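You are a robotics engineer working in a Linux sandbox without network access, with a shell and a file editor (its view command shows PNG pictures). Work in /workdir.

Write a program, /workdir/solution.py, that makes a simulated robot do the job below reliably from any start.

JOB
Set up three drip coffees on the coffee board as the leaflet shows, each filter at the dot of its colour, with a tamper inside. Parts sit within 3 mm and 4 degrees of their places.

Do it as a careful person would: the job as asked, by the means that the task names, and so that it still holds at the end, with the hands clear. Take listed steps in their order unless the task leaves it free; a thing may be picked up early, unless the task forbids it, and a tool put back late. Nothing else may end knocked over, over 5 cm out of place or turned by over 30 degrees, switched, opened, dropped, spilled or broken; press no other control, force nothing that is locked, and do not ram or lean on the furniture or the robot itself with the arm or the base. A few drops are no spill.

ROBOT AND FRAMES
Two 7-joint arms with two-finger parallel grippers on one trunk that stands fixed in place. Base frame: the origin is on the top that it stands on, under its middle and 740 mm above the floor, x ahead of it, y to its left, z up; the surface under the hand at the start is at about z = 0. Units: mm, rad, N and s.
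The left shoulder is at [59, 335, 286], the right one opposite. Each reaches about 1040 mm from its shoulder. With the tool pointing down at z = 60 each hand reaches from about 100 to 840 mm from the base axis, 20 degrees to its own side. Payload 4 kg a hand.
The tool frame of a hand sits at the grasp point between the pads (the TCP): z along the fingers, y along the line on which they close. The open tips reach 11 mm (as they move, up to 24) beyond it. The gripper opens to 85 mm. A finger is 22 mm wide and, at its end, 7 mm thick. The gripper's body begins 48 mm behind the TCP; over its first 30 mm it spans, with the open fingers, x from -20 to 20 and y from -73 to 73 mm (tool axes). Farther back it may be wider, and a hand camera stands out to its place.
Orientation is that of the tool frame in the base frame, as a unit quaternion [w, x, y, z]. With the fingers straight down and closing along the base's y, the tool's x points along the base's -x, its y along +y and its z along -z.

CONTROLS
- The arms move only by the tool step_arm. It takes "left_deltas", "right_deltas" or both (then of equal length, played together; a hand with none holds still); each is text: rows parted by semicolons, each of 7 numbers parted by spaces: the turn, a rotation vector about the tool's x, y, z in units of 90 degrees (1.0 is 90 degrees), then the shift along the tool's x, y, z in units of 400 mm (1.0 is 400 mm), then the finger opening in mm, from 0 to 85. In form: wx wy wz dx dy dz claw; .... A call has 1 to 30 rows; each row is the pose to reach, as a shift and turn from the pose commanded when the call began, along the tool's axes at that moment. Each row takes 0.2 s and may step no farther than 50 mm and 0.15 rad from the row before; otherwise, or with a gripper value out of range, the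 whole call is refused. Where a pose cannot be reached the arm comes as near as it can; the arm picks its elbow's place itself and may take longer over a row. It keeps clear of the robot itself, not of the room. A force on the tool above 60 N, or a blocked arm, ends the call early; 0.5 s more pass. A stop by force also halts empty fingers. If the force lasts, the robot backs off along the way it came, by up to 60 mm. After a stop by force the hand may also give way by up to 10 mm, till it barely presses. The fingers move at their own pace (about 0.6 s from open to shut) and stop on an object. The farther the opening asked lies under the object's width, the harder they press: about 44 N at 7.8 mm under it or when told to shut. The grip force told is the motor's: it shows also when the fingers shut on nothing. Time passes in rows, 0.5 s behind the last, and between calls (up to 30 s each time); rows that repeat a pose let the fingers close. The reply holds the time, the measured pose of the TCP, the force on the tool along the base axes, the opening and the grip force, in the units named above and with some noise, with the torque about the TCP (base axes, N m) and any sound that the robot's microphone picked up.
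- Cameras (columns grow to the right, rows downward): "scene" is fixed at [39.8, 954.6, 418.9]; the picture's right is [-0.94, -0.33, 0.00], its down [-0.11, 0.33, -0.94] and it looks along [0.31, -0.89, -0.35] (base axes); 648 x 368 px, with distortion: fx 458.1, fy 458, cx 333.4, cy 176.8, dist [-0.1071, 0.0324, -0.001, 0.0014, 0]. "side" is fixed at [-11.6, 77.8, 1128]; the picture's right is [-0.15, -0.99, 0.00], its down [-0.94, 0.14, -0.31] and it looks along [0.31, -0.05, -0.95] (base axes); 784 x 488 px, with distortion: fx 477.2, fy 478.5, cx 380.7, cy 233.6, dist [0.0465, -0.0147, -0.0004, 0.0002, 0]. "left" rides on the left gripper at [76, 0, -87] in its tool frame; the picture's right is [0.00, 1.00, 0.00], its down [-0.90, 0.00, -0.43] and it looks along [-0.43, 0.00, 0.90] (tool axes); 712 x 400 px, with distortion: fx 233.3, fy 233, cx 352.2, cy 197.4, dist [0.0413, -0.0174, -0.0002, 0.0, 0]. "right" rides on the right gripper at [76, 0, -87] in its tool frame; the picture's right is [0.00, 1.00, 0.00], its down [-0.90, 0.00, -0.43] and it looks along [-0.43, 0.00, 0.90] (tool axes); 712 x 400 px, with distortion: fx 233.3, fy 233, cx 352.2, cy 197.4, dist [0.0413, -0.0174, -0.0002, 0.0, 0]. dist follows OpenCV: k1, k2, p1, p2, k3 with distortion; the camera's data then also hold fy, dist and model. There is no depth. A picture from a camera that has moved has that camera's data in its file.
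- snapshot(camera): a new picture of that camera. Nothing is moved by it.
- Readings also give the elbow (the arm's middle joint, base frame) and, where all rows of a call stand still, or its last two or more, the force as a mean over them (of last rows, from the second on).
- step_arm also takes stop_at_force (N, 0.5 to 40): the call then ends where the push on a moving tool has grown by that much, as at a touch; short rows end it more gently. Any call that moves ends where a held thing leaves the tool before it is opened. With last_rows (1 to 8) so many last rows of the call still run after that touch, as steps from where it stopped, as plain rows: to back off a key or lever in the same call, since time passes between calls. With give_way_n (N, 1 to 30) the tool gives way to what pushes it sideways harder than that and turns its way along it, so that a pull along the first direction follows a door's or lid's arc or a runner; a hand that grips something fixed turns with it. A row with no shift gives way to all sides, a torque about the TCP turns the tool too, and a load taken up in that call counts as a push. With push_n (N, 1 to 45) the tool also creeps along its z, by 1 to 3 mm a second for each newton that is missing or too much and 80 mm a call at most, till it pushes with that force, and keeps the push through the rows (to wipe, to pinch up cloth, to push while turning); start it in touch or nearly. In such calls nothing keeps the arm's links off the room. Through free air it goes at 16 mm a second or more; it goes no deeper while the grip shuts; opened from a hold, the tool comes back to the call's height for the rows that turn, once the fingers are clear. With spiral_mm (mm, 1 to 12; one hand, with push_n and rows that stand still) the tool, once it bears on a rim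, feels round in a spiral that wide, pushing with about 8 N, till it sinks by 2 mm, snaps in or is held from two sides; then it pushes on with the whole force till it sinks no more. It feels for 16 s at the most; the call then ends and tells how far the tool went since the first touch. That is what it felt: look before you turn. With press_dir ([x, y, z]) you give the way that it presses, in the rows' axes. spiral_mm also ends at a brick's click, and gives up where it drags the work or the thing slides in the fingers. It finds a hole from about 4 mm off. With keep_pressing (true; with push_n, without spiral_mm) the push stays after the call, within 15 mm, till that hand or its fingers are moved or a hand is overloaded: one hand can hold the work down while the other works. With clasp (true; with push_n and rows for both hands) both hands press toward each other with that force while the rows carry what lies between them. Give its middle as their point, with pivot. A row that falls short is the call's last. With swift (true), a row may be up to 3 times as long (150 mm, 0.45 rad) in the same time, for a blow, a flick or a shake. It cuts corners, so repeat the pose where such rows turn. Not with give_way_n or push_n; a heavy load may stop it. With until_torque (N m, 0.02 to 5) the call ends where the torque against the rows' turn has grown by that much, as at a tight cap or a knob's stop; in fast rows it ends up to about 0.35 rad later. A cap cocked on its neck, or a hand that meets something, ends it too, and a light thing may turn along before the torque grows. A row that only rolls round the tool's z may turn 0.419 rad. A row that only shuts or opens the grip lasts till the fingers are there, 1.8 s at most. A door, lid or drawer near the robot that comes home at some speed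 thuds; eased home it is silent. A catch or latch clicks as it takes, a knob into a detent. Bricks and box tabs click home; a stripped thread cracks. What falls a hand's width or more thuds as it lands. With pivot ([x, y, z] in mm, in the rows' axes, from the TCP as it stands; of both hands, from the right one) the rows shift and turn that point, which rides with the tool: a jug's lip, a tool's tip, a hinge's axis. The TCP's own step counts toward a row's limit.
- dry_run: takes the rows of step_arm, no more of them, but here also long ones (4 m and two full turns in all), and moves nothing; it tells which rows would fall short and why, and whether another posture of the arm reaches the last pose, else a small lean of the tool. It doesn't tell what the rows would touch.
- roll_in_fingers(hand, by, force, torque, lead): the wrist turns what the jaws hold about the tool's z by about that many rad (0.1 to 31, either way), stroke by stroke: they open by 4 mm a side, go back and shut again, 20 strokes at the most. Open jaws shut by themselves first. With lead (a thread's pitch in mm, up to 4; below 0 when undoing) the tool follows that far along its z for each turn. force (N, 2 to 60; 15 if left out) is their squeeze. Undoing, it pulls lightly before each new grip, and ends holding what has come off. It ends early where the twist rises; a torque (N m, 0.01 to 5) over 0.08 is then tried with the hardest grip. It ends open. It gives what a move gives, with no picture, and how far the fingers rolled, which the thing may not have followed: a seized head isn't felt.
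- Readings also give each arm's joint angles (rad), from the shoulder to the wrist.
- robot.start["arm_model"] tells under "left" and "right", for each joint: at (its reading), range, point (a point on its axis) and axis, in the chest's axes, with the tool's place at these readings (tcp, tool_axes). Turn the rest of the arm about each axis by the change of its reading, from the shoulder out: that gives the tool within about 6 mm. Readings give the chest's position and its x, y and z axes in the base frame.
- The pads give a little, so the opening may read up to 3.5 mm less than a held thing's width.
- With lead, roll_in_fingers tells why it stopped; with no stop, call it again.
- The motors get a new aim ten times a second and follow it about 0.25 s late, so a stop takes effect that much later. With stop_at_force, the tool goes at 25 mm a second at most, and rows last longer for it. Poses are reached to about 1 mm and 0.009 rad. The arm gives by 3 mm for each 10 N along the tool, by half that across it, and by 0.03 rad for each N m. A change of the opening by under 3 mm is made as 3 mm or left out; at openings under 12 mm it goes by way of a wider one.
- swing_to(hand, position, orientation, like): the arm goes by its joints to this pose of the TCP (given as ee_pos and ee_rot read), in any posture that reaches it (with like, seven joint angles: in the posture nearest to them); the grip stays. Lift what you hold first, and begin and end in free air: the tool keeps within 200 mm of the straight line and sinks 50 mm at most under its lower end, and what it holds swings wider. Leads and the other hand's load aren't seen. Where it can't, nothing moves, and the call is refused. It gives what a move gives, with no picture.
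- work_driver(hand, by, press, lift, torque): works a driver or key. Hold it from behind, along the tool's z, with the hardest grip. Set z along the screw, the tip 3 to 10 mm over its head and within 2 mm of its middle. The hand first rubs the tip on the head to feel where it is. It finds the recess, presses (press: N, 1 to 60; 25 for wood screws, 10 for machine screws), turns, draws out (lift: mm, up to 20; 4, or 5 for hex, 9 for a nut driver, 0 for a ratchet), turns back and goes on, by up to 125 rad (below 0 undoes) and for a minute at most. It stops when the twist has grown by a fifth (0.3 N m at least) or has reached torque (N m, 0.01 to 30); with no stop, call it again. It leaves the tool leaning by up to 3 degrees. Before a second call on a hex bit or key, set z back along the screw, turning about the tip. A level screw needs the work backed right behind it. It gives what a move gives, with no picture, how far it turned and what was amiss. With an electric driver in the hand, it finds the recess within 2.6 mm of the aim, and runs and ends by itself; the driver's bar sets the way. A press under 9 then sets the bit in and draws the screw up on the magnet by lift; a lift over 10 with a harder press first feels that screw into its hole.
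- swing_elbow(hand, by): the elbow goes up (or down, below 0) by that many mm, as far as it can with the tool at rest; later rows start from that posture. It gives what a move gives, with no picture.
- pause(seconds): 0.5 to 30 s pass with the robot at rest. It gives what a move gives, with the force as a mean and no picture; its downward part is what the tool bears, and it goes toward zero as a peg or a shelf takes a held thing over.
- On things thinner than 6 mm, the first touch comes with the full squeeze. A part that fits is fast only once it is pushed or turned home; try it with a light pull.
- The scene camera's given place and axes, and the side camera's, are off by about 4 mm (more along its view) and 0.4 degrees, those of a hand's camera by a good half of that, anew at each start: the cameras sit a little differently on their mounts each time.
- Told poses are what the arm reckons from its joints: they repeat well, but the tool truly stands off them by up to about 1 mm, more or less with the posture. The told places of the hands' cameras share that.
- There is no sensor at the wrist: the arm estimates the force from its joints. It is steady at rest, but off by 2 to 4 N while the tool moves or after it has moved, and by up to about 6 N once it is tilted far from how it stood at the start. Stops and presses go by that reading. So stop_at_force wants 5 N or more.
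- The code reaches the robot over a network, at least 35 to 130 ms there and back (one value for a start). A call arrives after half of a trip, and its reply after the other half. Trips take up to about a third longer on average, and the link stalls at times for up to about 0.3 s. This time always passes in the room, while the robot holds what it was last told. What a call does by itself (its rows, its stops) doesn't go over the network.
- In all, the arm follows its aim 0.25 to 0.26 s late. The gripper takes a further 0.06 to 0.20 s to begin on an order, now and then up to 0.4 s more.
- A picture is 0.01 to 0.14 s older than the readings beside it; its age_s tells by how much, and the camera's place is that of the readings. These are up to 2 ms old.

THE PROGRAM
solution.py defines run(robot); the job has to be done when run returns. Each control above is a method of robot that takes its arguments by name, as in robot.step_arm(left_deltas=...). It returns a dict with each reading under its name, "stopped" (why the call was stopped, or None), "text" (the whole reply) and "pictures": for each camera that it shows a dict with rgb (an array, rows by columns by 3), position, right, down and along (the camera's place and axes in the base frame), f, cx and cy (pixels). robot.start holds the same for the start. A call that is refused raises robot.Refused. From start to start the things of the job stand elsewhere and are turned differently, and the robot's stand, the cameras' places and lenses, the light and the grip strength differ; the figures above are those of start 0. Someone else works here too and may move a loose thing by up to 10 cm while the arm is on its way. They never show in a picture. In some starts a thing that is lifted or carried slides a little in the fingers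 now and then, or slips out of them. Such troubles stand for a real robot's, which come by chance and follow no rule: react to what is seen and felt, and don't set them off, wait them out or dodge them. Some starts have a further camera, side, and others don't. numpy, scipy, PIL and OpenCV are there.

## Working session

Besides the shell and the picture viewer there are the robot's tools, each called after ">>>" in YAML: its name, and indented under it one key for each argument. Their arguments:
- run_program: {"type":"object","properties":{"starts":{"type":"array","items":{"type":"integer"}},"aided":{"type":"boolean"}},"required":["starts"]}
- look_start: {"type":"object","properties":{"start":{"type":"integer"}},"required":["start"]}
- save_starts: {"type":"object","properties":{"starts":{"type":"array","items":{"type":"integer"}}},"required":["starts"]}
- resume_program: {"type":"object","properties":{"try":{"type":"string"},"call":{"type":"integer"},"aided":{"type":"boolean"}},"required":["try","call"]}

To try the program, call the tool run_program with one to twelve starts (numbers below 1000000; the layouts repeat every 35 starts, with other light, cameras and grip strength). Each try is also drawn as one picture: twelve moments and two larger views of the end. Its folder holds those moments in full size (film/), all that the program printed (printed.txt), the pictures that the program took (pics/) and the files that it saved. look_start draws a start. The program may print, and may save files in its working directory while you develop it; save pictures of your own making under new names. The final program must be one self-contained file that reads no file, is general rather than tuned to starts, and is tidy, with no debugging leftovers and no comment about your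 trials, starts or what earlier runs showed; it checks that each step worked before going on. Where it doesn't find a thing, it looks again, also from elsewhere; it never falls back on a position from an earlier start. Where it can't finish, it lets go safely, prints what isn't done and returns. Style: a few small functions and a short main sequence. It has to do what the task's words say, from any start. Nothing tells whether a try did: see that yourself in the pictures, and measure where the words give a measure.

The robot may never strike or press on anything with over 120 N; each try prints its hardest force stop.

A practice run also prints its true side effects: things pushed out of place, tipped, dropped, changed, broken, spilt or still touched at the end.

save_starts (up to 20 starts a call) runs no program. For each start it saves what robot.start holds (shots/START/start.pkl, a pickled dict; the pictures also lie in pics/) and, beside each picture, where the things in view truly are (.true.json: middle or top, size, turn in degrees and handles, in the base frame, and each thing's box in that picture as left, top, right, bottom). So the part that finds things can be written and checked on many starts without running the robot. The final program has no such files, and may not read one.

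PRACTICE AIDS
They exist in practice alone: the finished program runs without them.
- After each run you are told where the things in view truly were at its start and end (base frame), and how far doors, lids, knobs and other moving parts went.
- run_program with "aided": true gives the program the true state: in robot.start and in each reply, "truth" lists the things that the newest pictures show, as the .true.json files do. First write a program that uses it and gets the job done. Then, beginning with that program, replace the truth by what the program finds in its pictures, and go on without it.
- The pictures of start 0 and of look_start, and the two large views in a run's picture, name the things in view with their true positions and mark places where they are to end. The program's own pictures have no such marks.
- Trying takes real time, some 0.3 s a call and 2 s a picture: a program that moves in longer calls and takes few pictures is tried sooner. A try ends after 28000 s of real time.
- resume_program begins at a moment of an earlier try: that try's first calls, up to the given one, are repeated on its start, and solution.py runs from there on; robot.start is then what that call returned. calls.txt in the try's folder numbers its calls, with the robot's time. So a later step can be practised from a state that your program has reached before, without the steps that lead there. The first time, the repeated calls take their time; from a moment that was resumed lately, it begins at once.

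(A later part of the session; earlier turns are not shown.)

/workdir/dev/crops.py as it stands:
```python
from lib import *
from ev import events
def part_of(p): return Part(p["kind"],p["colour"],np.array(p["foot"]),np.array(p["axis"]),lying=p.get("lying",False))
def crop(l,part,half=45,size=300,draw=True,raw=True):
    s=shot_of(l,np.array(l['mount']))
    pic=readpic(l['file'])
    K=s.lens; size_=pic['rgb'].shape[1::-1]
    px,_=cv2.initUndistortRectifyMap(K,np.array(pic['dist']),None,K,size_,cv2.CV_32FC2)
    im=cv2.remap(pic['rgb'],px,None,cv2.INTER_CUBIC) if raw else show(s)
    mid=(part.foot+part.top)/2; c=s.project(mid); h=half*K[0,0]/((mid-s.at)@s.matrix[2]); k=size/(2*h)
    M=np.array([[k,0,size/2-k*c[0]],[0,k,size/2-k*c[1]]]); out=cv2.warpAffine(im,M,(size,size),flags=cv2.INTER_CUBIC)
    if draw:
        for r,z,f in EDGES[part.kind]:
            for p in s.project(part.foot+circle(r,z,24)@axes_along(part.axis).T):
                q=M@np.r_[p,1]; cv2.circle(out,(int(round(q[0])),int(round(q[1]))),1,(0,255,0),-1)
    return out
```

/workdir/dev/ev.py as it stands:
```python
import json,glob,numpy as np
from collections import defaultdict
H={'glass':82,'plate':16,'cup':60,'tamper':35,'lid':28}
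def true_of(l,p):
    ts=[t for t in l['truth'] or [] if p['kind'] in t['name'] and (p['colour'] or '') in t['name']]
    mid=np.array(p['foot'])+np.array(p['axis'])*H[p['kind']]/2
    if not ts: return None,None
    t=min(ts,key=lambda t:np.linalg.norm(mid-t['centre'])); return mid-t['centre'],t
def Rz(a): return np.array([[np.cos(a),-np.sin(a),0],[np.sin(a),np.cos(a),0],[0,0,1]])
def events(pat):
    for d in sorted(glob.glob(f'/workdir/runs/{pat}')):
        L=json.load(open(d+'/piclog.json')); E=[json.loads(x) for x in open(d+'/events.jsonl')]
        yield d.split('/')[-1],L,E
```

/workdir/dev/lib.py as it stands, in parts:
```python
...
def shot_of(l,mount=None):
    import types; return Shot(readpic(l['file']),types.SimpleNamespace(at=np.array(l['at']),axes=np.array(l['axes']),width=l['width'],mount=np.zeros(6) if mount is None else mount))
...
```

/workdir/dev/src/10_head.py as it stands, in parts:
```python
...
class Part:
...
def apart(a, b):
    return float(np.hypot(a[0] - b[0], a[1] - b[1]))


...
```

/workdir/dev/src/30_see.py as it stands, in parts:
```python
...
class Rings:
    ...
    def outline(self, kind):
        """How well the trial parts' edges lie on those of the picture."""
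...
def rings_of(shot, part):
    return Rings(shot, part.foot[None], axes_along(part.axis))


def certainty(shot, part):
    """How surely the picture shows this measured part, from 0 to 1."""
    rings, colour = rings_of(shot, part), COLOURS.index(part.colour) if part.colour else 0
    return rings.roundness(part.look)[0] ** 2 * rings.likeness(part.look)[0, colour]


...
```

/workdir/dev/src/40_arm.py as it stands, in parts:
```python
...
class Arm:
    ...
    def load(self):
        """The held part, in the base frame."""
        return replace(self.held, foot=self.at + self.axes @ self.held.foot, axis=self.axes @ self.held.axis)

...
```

```bash
cd /workdir/dev; export OMP_NUM_THREADS=1 OPENBLAS_NUM_THREADS=1; cat > t_ly6.py <<'E'
from crops import *
import pickle
D=pickle.load(open('ly5.pkl','rb'))
for kind in ('glass','cup'):
  for d in sorted(D,key=lambda d:d['t']['tilt']<30):
    if kind not in d['t']['name']: continue
    l,t=d['l'],d['t']; c=np.array(t['centre'],float); s=shot_of(l,np.array(l['mount'])); v=(s.at-c).round()
    if not d['fits']:
        if t['tilt']>30: print(kind,d['run'],l['i'],v,'none')
        continue
    F=[Part(**f) for f in d['fits']]; o=np.array([rings_of(s,f).outline(f.look)[0] for f in F]); ce=np.array([certainty(s,f) for f in F])
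    a=o.argmax(); b=(o*ce**.5).argmax(); oth=[x for x,f in zip(o,F) if f.axis@F[a].axis<0.8]
    print(kind,'LY' if t['tilt']>30 else 'up',d['run'][:3],d['run'][9:],l['i'],v,f"o {o[a]:.2f}/{max(oth,default=0):.2f} c {ce[a]:.2f} e {apart(F[a].middle,c):.0f} h {np.degrees(F[a].heading):.0f}", f"| o {o[b]:.2f} c {ce[b]:.2f} e {apart(F[b].middle,c):.0f} h {np.degrees(F[b].heading):.0f}" if F[a].axis@F[b].axis<0.95 else '')
E
python3 t_ly6.py
```

```text
glass LY 018 12 31 [-33. -60. 382.] o 1.28/0.59 c 0.88 e 1 h 115 
glass LY 018 12 36 [-170. -142.  385.] o 1.11/0.59 c 0.88 e 3 h 115 
glass LY 018 12 49 [-116. -220.  213.] o 1.16/0.82 c 0.50 e 4 h 118 
glass LY 018 12 56 [-299.  -56.  397.] o 0.66/0.39 c 0.84 e 1 h 115 
glass LY 018 12 69 [-86. -27. 375.] o 0.82/0.54 c 0.82 e 1 h 115 
glass LY 018 12 83 [-117. -114.  220.] o 0.69/0.44 c 0.00 e 1 h 113 | o 0.40 c 0.21 e 25 h 28
glass LY 018 12 93 [ -86. -110.  244.] o 1.14/0.60 c 0.83 e 1 h 115 
glass 018_start12 100 [-159. -281.  194.] none
glass LY 018 12 107 [ -83. -115.  264.] o 1.15/0.66 c 0.84 e 2 h 115 
glass LY 018 12 122 [ -82. -118.  279.] o 0.98/0.59 c 0.70 e 5 h 117 
glass 018_start12 126 [-137. -136.  280.] none
glass LY 018 12 130 [-117. -112.  293.] o 1.06/0.52 c 0.86 e 4 h 116 
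glass LY 018 12 134 [ -81. -117.  278.] o 0.88/0.58 c 0.74 e 5 h 123 
glass 018_start12 138 [-138. -135.  280.] none
glass LY 018 12 142 [-116. -112.  293.] o 0.91/0.49 c 0.83 e 3 h 116 
glass LY 018 12 146 [ -82. -118.  278.] o 0.92/0.60 c 0.83 e 5 h 123 
glass 018_start12 150 [-137. -135.  280.] none
glass LY 018 12 154 [-116. -113.  293.] o 1.05/0.57 c 0.54 e 2 h 114 
glass LY 018 12 158 [ -81. -118.  278.] o 0.91/0.57 c 0.81 e 5 h 123 
glass 018_start12 162 [-139. -134.  280.] none
glass LY 018 12 166 [-116. -112.  293.] o 1.08/0.53 c 0.80 e 4 h 116 
glass LY 018 12 170 [ -81. -117.  279.] o 0.88/0.57 c 0.77 e 5 h 122 
glass 018_start12 174 [-140. -134.  279.] none
glass LY 018 12 178 [-137.  -73.  381.] o 0.80/0.51 c 0.76 e 2 h 114 
glass LY 022 21 31 [-213.    7.  378.] o 1.31/0.92 c 0.59 e 3 h -18 
glass LY 022 21 36 [-215. -111.  139.] o 1.48/1.09 c 0.06 e 1 h -20 
glass LY 022 21 42 [-214. -111.  139.] o 1.30/1.04 c 0.26 e 3 h -22 
glass LY 022 21 51 [-232.  -99.  164.] o 1.83/1.28 c 0.00 e 2 h -19 | o 1.28 c 0.84 e 33 h 177
glass LY 022 21 57 [-232.  -98.  164.] o 1.81/1.31 c 0.00 e 1 h -19 | o 1.31 c 0.84 e 35 h 177
glass LY 022 21 63 [-232.  -98.  164.] o 1.34/1.26 c 0.84 e 34 h 171 
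glass LY 022 21 70 [-232.  -98.  165.] o 1.31/1.30 c 0.84 e 34 h 176 
glass LY 022 7 32 [  41. -118.  382.] o 1.65/0.92 c 0.80 e 2 h 126 
glass LY 022 7 33 [ 69.  33. 204.] o 0.37/0.12 c 0.00 e 1 h 125 | o -0.05 c 0.00 e 49 h 18
glass 022_start7 52 [-138. -260.  138.] none
glass LY 023 21 32 [   6. -119.  379.] o 1.31/0.77 c 0.88 e 3 h 133 
glass LY 023 21 33 [-134.  147.  147.] o 1.71/0.51 c 0.84 e 0 h 133 
glass LY 023 21 34 [-111.  123.  100.] o 1.79/0.64 c 0.88 e 0 h 132 
glass LY 023 21 41 [-124.   37.  377.] o 1.10/0.66 c 0.87 e 1 h -50 
glass LY 023 21 49 [-219. -176.  377.] o 0.79/0.77 c 0.43 e 31 h -164 
glass LY 023 7 31 [-132.  -49.  382.] o 1.44/0.95 c 0.84 e 2 h 23 
glass LY 023 7 32 [-28.  61. 218.] o 0.91/0.67 c 0.79 e 1 h 22 
glass LY 023 7 33 [-25.  41. 128.] o 0.49/0.31 c 0.00 e 1 h 22 | o 0.27 c 0.48 e 46 h 112
glass LY 023 7 34 [-24.  33.  94.] o 0.43/0.29 c 0.00 e 0 h 22 | o 0.25 c 0.34 e 51 h 110
glass LY 023 7 40 [-62. -27. 381.] o 1.25/0.64 c 0.92 e 3 h 59 
glass LY 023 7 40 [-358.  -77.  381.] o 2.26/1.45 c 0.00 e 1 h 22 | o 1.45 c 0.82 e 32 h -152
glass LY 023 7 41 [ 13. 130. 218.] o 1.57/0.41 c 0.63 e 1 h 58 
glass LY 023 7 42 [  7. 128. 194.] o 1.60/0.47 c 0.54 e 1 h 58 
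glass LY 023 7 43 [ -1. 126. 153.] o 1.52/0.62 c 0.63 e 1 h 58 
glass LY 023 7 44 [   9. -105.  381.] o 1.51/0.85 c 0.80 e 1 h 95 
glass LY 023 7 44 [-220.   70.  381.] o 1.42/0.94 c 0.68 e 0 h 20 
glass LY 023 7 45 [169.  53. 381.] o 1.15/0.46 c 0.83 e 1 h 57 
glass LY 023 7 45 [ 102. -172.  381.] o 1.52/1.11 c 0.84 e 10 h 94 
glass LY 023 7 45 [-127.    3.  381.] o 1.30/0.82 c 0.84 e 1 h 22 
glass LY 023 7 49 [-119. -295.  381.] o 1.51/0.88 c 0.75 e 0 h 25 
glass LY 023 7 53 [-127. -207.  379.] o 1.82/1.21 c 0.27 e 0 h 58 | o 1.08 c 0.84 e 35 h -124
glass LY 023 7 57 [  67. -350.  381.] o 1.11/0.66 c 0.00 e 1 h 60 
glass up 023 21 32 [-80.  95. 364.] o 0.73/0.63 c 0.44 e 16 h -40 
glass up 023 21 40 [-61. -42. 120.] o 0.41/0.38 c 0.32 e 24 h 11 
glass up 023 21 44 [-54. -56. 126.] o 0.49/0.48 c 0.17 e 16 h 108 | o 0.45 c 0.40 e 27 h -162
glass up 023 21 52 [-45.  94. 101.] o 0.45/0.41 c 0.00 e 14 h -50 | o 0.19 c 0.66 e 16 h -102
glass up 023 21 56 [-36. 222. 369.] o 1.15/0.63 c 0.00 e 21 h -58 | o 0.53 c 0.46 e 24 h 100
glass up 023 21 60 [ 53. -44. 108.] o 0.75/0.70 c 0.23 e 26 h 117 | o 0.55 c 0.53 e 26 h 164
glass up 023 21 64 [ 54. -44. 108.] o 0.67/0.64 c 0.33 e 20 h 119 | o 0.55 c 0.65 e 18 h 164
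glass up 023 7 32 [215. -31. 203.] o 1.04/0.54 c 0.51 e 26 h 168 
glass up 023 7 36 [-76. -44.  97.] o 0.63/0.59 c 0.49 e 23 h 14 
glass up 023 7 40 [-115. -169.  366.] o 1.01/0.67 c 0.19 e 8 h 62 | o 0.67 c 0.70 e 26 h -122
cup LY 018 11 84 [-39. -60. 381.] o 0.93/0.90 c 0.84 e 1 h -49 
cup LY 018 11 85 [ 44.  16. 380.] o 0.92/0.90 c 0.84 e 0 h 131 
cup LY 018 11 86 [106. -98. 380.] o 1.04/1.00 c 0.42 e 8 h -136 | o 0.96 c 0.83 e 1 h -48
cup LY 018 11 91 [-104.  208.  380.] o 1.70/1.05 c 0.82 e 1 h 132 
cup LY 018 11 96 [-189. -310.  395.] o 0.97/0.93 c 0.75 e 2 h 131 | o 0.93 c 0.84 e 11 h -52
cup LY 018 11 97 [ -39. -250.  380.] o 0.69/0.58 c 0.00 e 1 h -52 | o 0.36 c 0.23 e 16 h -18
cup LY 018 11 98 [-103.  -16.  379.] o 1.18/0.79 c 0.84 e 1 h 132 
cup LY 018 11 112 [-41.  71. 380.] o 1.38/1.00 c 0.84 e 0 h 131 
cup LY 018 11 113 [-181.    2.  373.] o 1.64/0.90 c 0.84 e 0 h 131 
cup LY 018 11 115 [ -84. -168.  258.] o 0.98/0.87 c 0.75 e 1 h 132 
cup LY 018 11 120 [-177.  303.  262.] o 1.62/1.19 c 0.83 e 1 h 131 
cup 018_start11 123 [-286. -218.  132.] none
cup LY 018 11 124 [  36. -109.  306.] o 0.98/0.86 c 0.75 e 1 h 132 
cup LY 018 11 125 [-45. -18. 186.] o 0.99/0.47 c 0.00 e 1 h 132 | o 0.33 c 0.38 e 14 h -135
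cup LY 018 11 126 [-123.  -45.  260.] o 0.91/0.66 c 0.84 e 1 h 129 
cup LY 018 11 129 [-198.  171.  281.] o 1.51/1.03 c 0.84 e 1 h 127 
cup LY 018 11 130 [-252.  145.  276.] o 1.52/1.05 c 0.84 e 1 h 127 
cup LY 018 11 131 [-199.  180.  263.] o 1.57/1.06 c 0.00 e 1 h 127 | o 0.69 c 0.09 e 15 h -139
cup LY 018 11 138 [-203. -184.  282.] o 1.06/0.96 c 0.85 e 3 h 132 
cup LY 018 11 141 [-198.  171.  295.] o 1.52/1.02 c 0.84 e 0 h 127 
cup LY 018 11 142 [-250.  144.  269.] o 1.50/1.06 c 0.84 e 0 h 127 
cup LY 022 21 87 [ -1. 153. 162.] o 1.65/1.25 c 0.84 e 1 h 90 
cup LY 022 21 92 [ -1. 153.  95.] o 1.00/0.75 c 0.84 e 46 h 89 
cup LY 022 21 96 [  2. 133. 143.] o 1.62/1.19 c 0.84 e 1 h 91 
cup LY 022 21 100 [ -0. 185. 144.] o 1.81/1.30 c 0.84 e 1 h 91 
cup LY 022 21 104 [ -0. 152.  97.] o 1.01/0.73 c 0.84 e 46 h 88 
cup LY 022 21 108 [  1. 136. 144.] o 1.64/1.21 c 0.84 e 0 h 91 
cup LY 022 21 112 [ -0. 184. 143.] o 1.81/1.31 c 0.84 e 1 h 91 
cup LY 022 21 116 [ -1. 153.  97.] o 1.00/0.74 c 0.84 e 46 h 88 
cup LY 022 21 120 [  1. 136. 143.] o 1.64/1.21 c 0.84 e 1 h 91 
cup LY 022 21 124 [ -2. 184. 144.] o 1.81/1.11 c 0.84 e 1 h 91 
cup LY 022 21 128 [ -0. 152.  96.] o 1.00/0.72 c 0.84 e 46 h 88 
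cup LY 022 21 132 [  3. 134. 144.] o 1.62/1.18 c 0.84 e 0 h 91 
cup LY 022 21 136 [ -0. 185. 143.] o 1.81/1.10 c 0.84 e 1 h 91 
cup LY 022 21 140 [ -1. 153.  96.] o 1.01/0.74 c 0.84 e 46 h 91 
cup LY 022 21 144 [  6. 136. 143.] o 1.62/1.20 c 0.84 e 1 h 91 
cup LY 022 21 148 [ -1. 185. 144.] o 1.81/1.17 c 0.84 e 1 h 91 
cup LY 022 21 152 [  0. 152.  96.] o 0.99/0.74 c 0.84 e 47 h 89 
cup LY 022 21 156 [  5. 136. 142.] o 1.65/1.20 c 0.84 e 0 h 91 
cup LY 022 21 160 [ -2. 184. 144.] o 1.81/1.29 c 0.84 e 1 h 91 
cup LY 022 7 49 [-39. -98. 378.] o 1.04/1.04 c 0.40 e 6 h 170 | o 1.04 c 0.84 e 3 h -101
cup LY 022 7 50 [-99. 114. 201.] o 0.92/0.62 c 0.61 e 2 h 80 
cup LY 022 7 58 [  71. -210.  377.] o 0.71/0.68 c 0.00 e 1 h 81 | o 0.68 c 0.10 e 19 h 157
cup LY 023 21 53 [  2. 186. 199.] o 0.93/0.76 c 0.76 e 3 h -147 
cup LY 023 21 54 [  4. 185. 151.] o 0.72/0.66 c 0.76 e 3 h -147 
cup LY 023 21 56 [ -9. 175. 382.] o 1.19/0.98 c 0.60 e 2 h -144 
cup LY 023 21 56 [-67. 130. 382.] o 0.78/0.71 c 0.01 e 30 h 10 | o 0.71 c 0.79 e 2 h -82
cup LY 023 21 57 [  79. -111.  167.] o 1.19/1.03 c 0.69 e 0 h -138 
cup LY 023 21 57 [  21. -156.  167.] o 1.11/0.56 c 0.00 e 5 h 100 | o 0.55 c 0.84 e 25 h -81
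cup LY 023 21 58 [ 81. -91. 121.] o 1.17/0.95 c 0.56 e 2 h 31 
cup LY 023 21 58 [  23. -136.  121.] o 0.67/0.48 c 0.26 e 45 h -81 
cup LY 023 21 59 [  81. -113.  167.] o 1.10/1.08 c 0.70 e 2 h -138 
cup LY 023 21 59 [  23. -157.  167.] o 0.98/0.71 c 0.00 e 4 h 98 | o 0.55 c 0.83 e 28 h -79
cup LY 023 21 60 [ 80. -92. 121.] o 1.25/0.96 c 0.57 e 3 h 32 
cup LY 023 21 60 [  22. -136.  121.] o 0.66/0.48 c 0.49 e 42 h -80 
cup LY 023 21 61 [  85. -114.  166.] o 0.97/0.84 c 0.77 e 5 h 28 
cup LY 023 21 61 [  23. -158.  167.] o 1.51/1.14 c 0.83 e 2 h -80 
cup LY 023 21 62 [ 84. -93. 119.] o 1.02/0.79 c 0.23 e 3 h 23 
cup LY 023 21 62 [  22. -137.  120.] o 0.70/0.52 c 0.37 e 44 h -80 
cup LY 023 21 63 [  87. -113.  167.] o 1.00/0.93 c 0.69 e 4 h 28 
cup LY 023 21 63 [  25. -157.  167.] o 0.71/0.58 c 0.00 e 2 h 96 | o 0.56 c 0.84 e 26 h -80
cup LY 023 21 64 [ 85. -92. 121.] o 1.01/0.82 c 0.23 e 3 h 23 
cup LY 023 21 64 [  23. -136.  121.] o 0.68/0.50 c 0.29 e 45 h -80 
cup LY 023 21 65 [  85. -113.  167.] o 1.00/0.96 c 0.67 e 4 h 28 
cup LY 023 21 65 [  23. -157.  167.] o 1.14/0.72 c 0.00 e 5 h 100 | o 0.58 c 0.05 e 32 h -166
cup LY 023 21 66 [ 85. -92. 121.] o 0.99/0.80 c 0.23 e 3 h 23 
cup LY 023 21 66 [  23. -136.  121.] o 0.68/0.51 c 0.31 e 45 h -80 
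cup up 023 21 48 [-72.  -1. 110.] o 0.49/0.44 c 0.00 e 23 h -103 | o 0.18 c 0.00 e 4 h 2
cup up 023 21 52 [-61. -39. 112.] o 0.33/0.33 c 0.00 e 21 h 141 | o 0.23 c 0.00 e 2 h 21
cup up 023 21 56 [-129. -238.  380.] o 1.21/1.15 c 0.00 e 4 h -111 | o 1.13 c 0.73 e 1 h 69
cup up 023 7 40 [ 46. 213. 377.] o 1.14/1.07 c 0.84 e 1 h -102 
cup up 023 7 48 [-74.  17. 113.] o 0.39/0.38 c 0.00 e 22 h -121 | o -0.11 c 0.00 e 34 h 15
cup up 023 7 52 [-60.  46. 113.] o 0.36/0.28 c 0.00 e 24 h 68 | o 0.25 c 0.00 e 52 h 0
cup up 023 7 56 [-58.  50. 112.] o 0.24/0.22 c 0.00 e 60 h -57 | o 0.03 c 0.00 e 80 h -16
```

```bash
cd /workdir/dev; grep -n -A8 'def obstacles' old/src_018/50_room.py; grep -n -B2 -A22 'def fetch' old/src_018/70_job.py; grep -n 'park\|engage' old/src_018/70_job.py; grep -h -E '^t[0-9.]+ plan' /workdir/runs/018_start21/printed.txt | cut -c1-120
```

```text
101:    def obstacles(self, arms, arm, without=None):
102-        """What is in the way of this arm, but for the parts that stand at one spot."""
103-        parts = [part for part in self.loose + self.placed if without is None or apart(part.foot, without) > 15]
104-        balls = np.vstack([other.body()[:14] if other is arm else other.body() for other in arms])
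105-        return Obstacles(parts, self.leaflet.boxes() + [self.board.box()], balls)
106-
107-
165-        raise Trouble(f'the {part} was not gripped')
166-
167:    def fetch(self, part, foot, max_tilt):
168-        """Picks the part up for that place; returns the arm, or None if no grip serves both places."""
169-        for _ in range(ATTEMPTS):
170-            plan = self.planner.transfer(part, foot, max_tilt)
171-            if not plan:
172-                return None
173-            arm, pose = plan
174-            if self.approach(arm, part, pose):
175-                self.grip(arm, part, pose.yaw, pose.tilt)
176-                return arm
177-        raise Trouble(f'the {part} does not stay put')
178-
179-    def watch_load(self, arm, shot):
180-        """Measures anew how the held part sits, as it may have slid or turned in the fingers."""
181-        load = arm.load
182-        seen = measure(shot, load, [6, 1.5, 12, 0.15], arm.pose.yaw, [1.5, 1, 0.3, 40])
183-        note('held', load, seen, arm)  # DEV
184-        if seen.score > 0.6:
185-            arm.held = in_tool(seen, arm.at, arm.axes)
186-
187-    def carry(self, arm, foot):
188-        """Takes the held part to where the camera sees its place; returns that picture."""
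189-        cost, yaw = self.planner.best_setting(arm, arm.held, foot)
17:    def park(self, arm):
30:    def engage(self, arm):
34:                self.park(other)
41:            self.park(arm)
46:        self.engage(arm)
58:            self.park(arm)
88:        self.engage(arm)
129:        self.engage(arm)
326:        for step in (self.empty_hands, *(partial(self.park, arm) for arm in self.arms)):
t108.7 plan glass [191 150 0] ('left', '[222.42 -0.94 77.15 0.52 0.21]') 1.08
t155.0 plan glass [542 379 0] ('left', '[484.36 0.10 75.71 1.31 0.00]') 1.27
t181.3 plan glass [504 473 0] ('left', '[466.78 0.31 75.71 0.52 0.00]') 1.04
t208.7 plan red plate [378 365 0] ('left', '[320.05 0.11 16.90 0.52 0.00]') 0.77
t232.6 plan blue plate [88 210 0] ('left', '[127.35 -1.33 19.56 3.39 -0.59]') 2.75
t260.5 plan gold plate [326 534 0] ('left', '[335.46 0.65 16.90 0.52 0.00]') 0.88
t287.9 plan red cup [452 125 0] ('left', '[442.40 -0.48 55.93 0.52 0.00]') 1.1
t310.2 plan blue cup [434 -234 0] ('left', '[676.63 -0.99 55.93 1.57 0.00]') 1.69
t314.9 plan blue cup [436 -234 0] ('left', '[677.81 -0.98 57.36 1.83 0.21]') 2.29
t341.0 plan gold cup [459 -139 0] ('left', '[615.76 -0.87 55.93 0.52 0.00]') 1.32
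t365.4 plan tamper [322 -257 0] ('left', '[642.83 -1.15 47.49 0.52 0.00]') 1.3
t392.2 plan tamper [527 -296 0] ('left', '[776.74 -0.93 48.83 0.26 -0.21]') 2.24
t419.2 plan tamper [640 -343 0] None inf
t419.2 plan tamper [640 -343 0] ('right', '[580.36 0.02 47.49 0.52 0.00]') 1.18
t419.2 plan tamper [330 -160 0] ('left', '[559.50 -1.07 47.49 0.52 0.00]') 1.13
t419.2 plan tamper [640 -343 0] ('right', '[580.36 0.02 47.49 0.52 0.00]') 1.18
t453.3 plan tamper [330 -160 0] ('right', '[318.92 -0.56 47.49 0.52 0.00]') 0.66
t476.2 plan red lid [207 -35 0] ('right', '[329.51 -1.11 39.47 0.52 0.00]') 0.67
t499.8 plan blue lid [468 18 0] ('right', '[536.38 -0.71 39.47 2.62 0.00]') 1.45
t527.2 plan gold lid [269 -382 0] ('right', '[218.54 0.25 40.80 0.51 0.21]') 1.08
```

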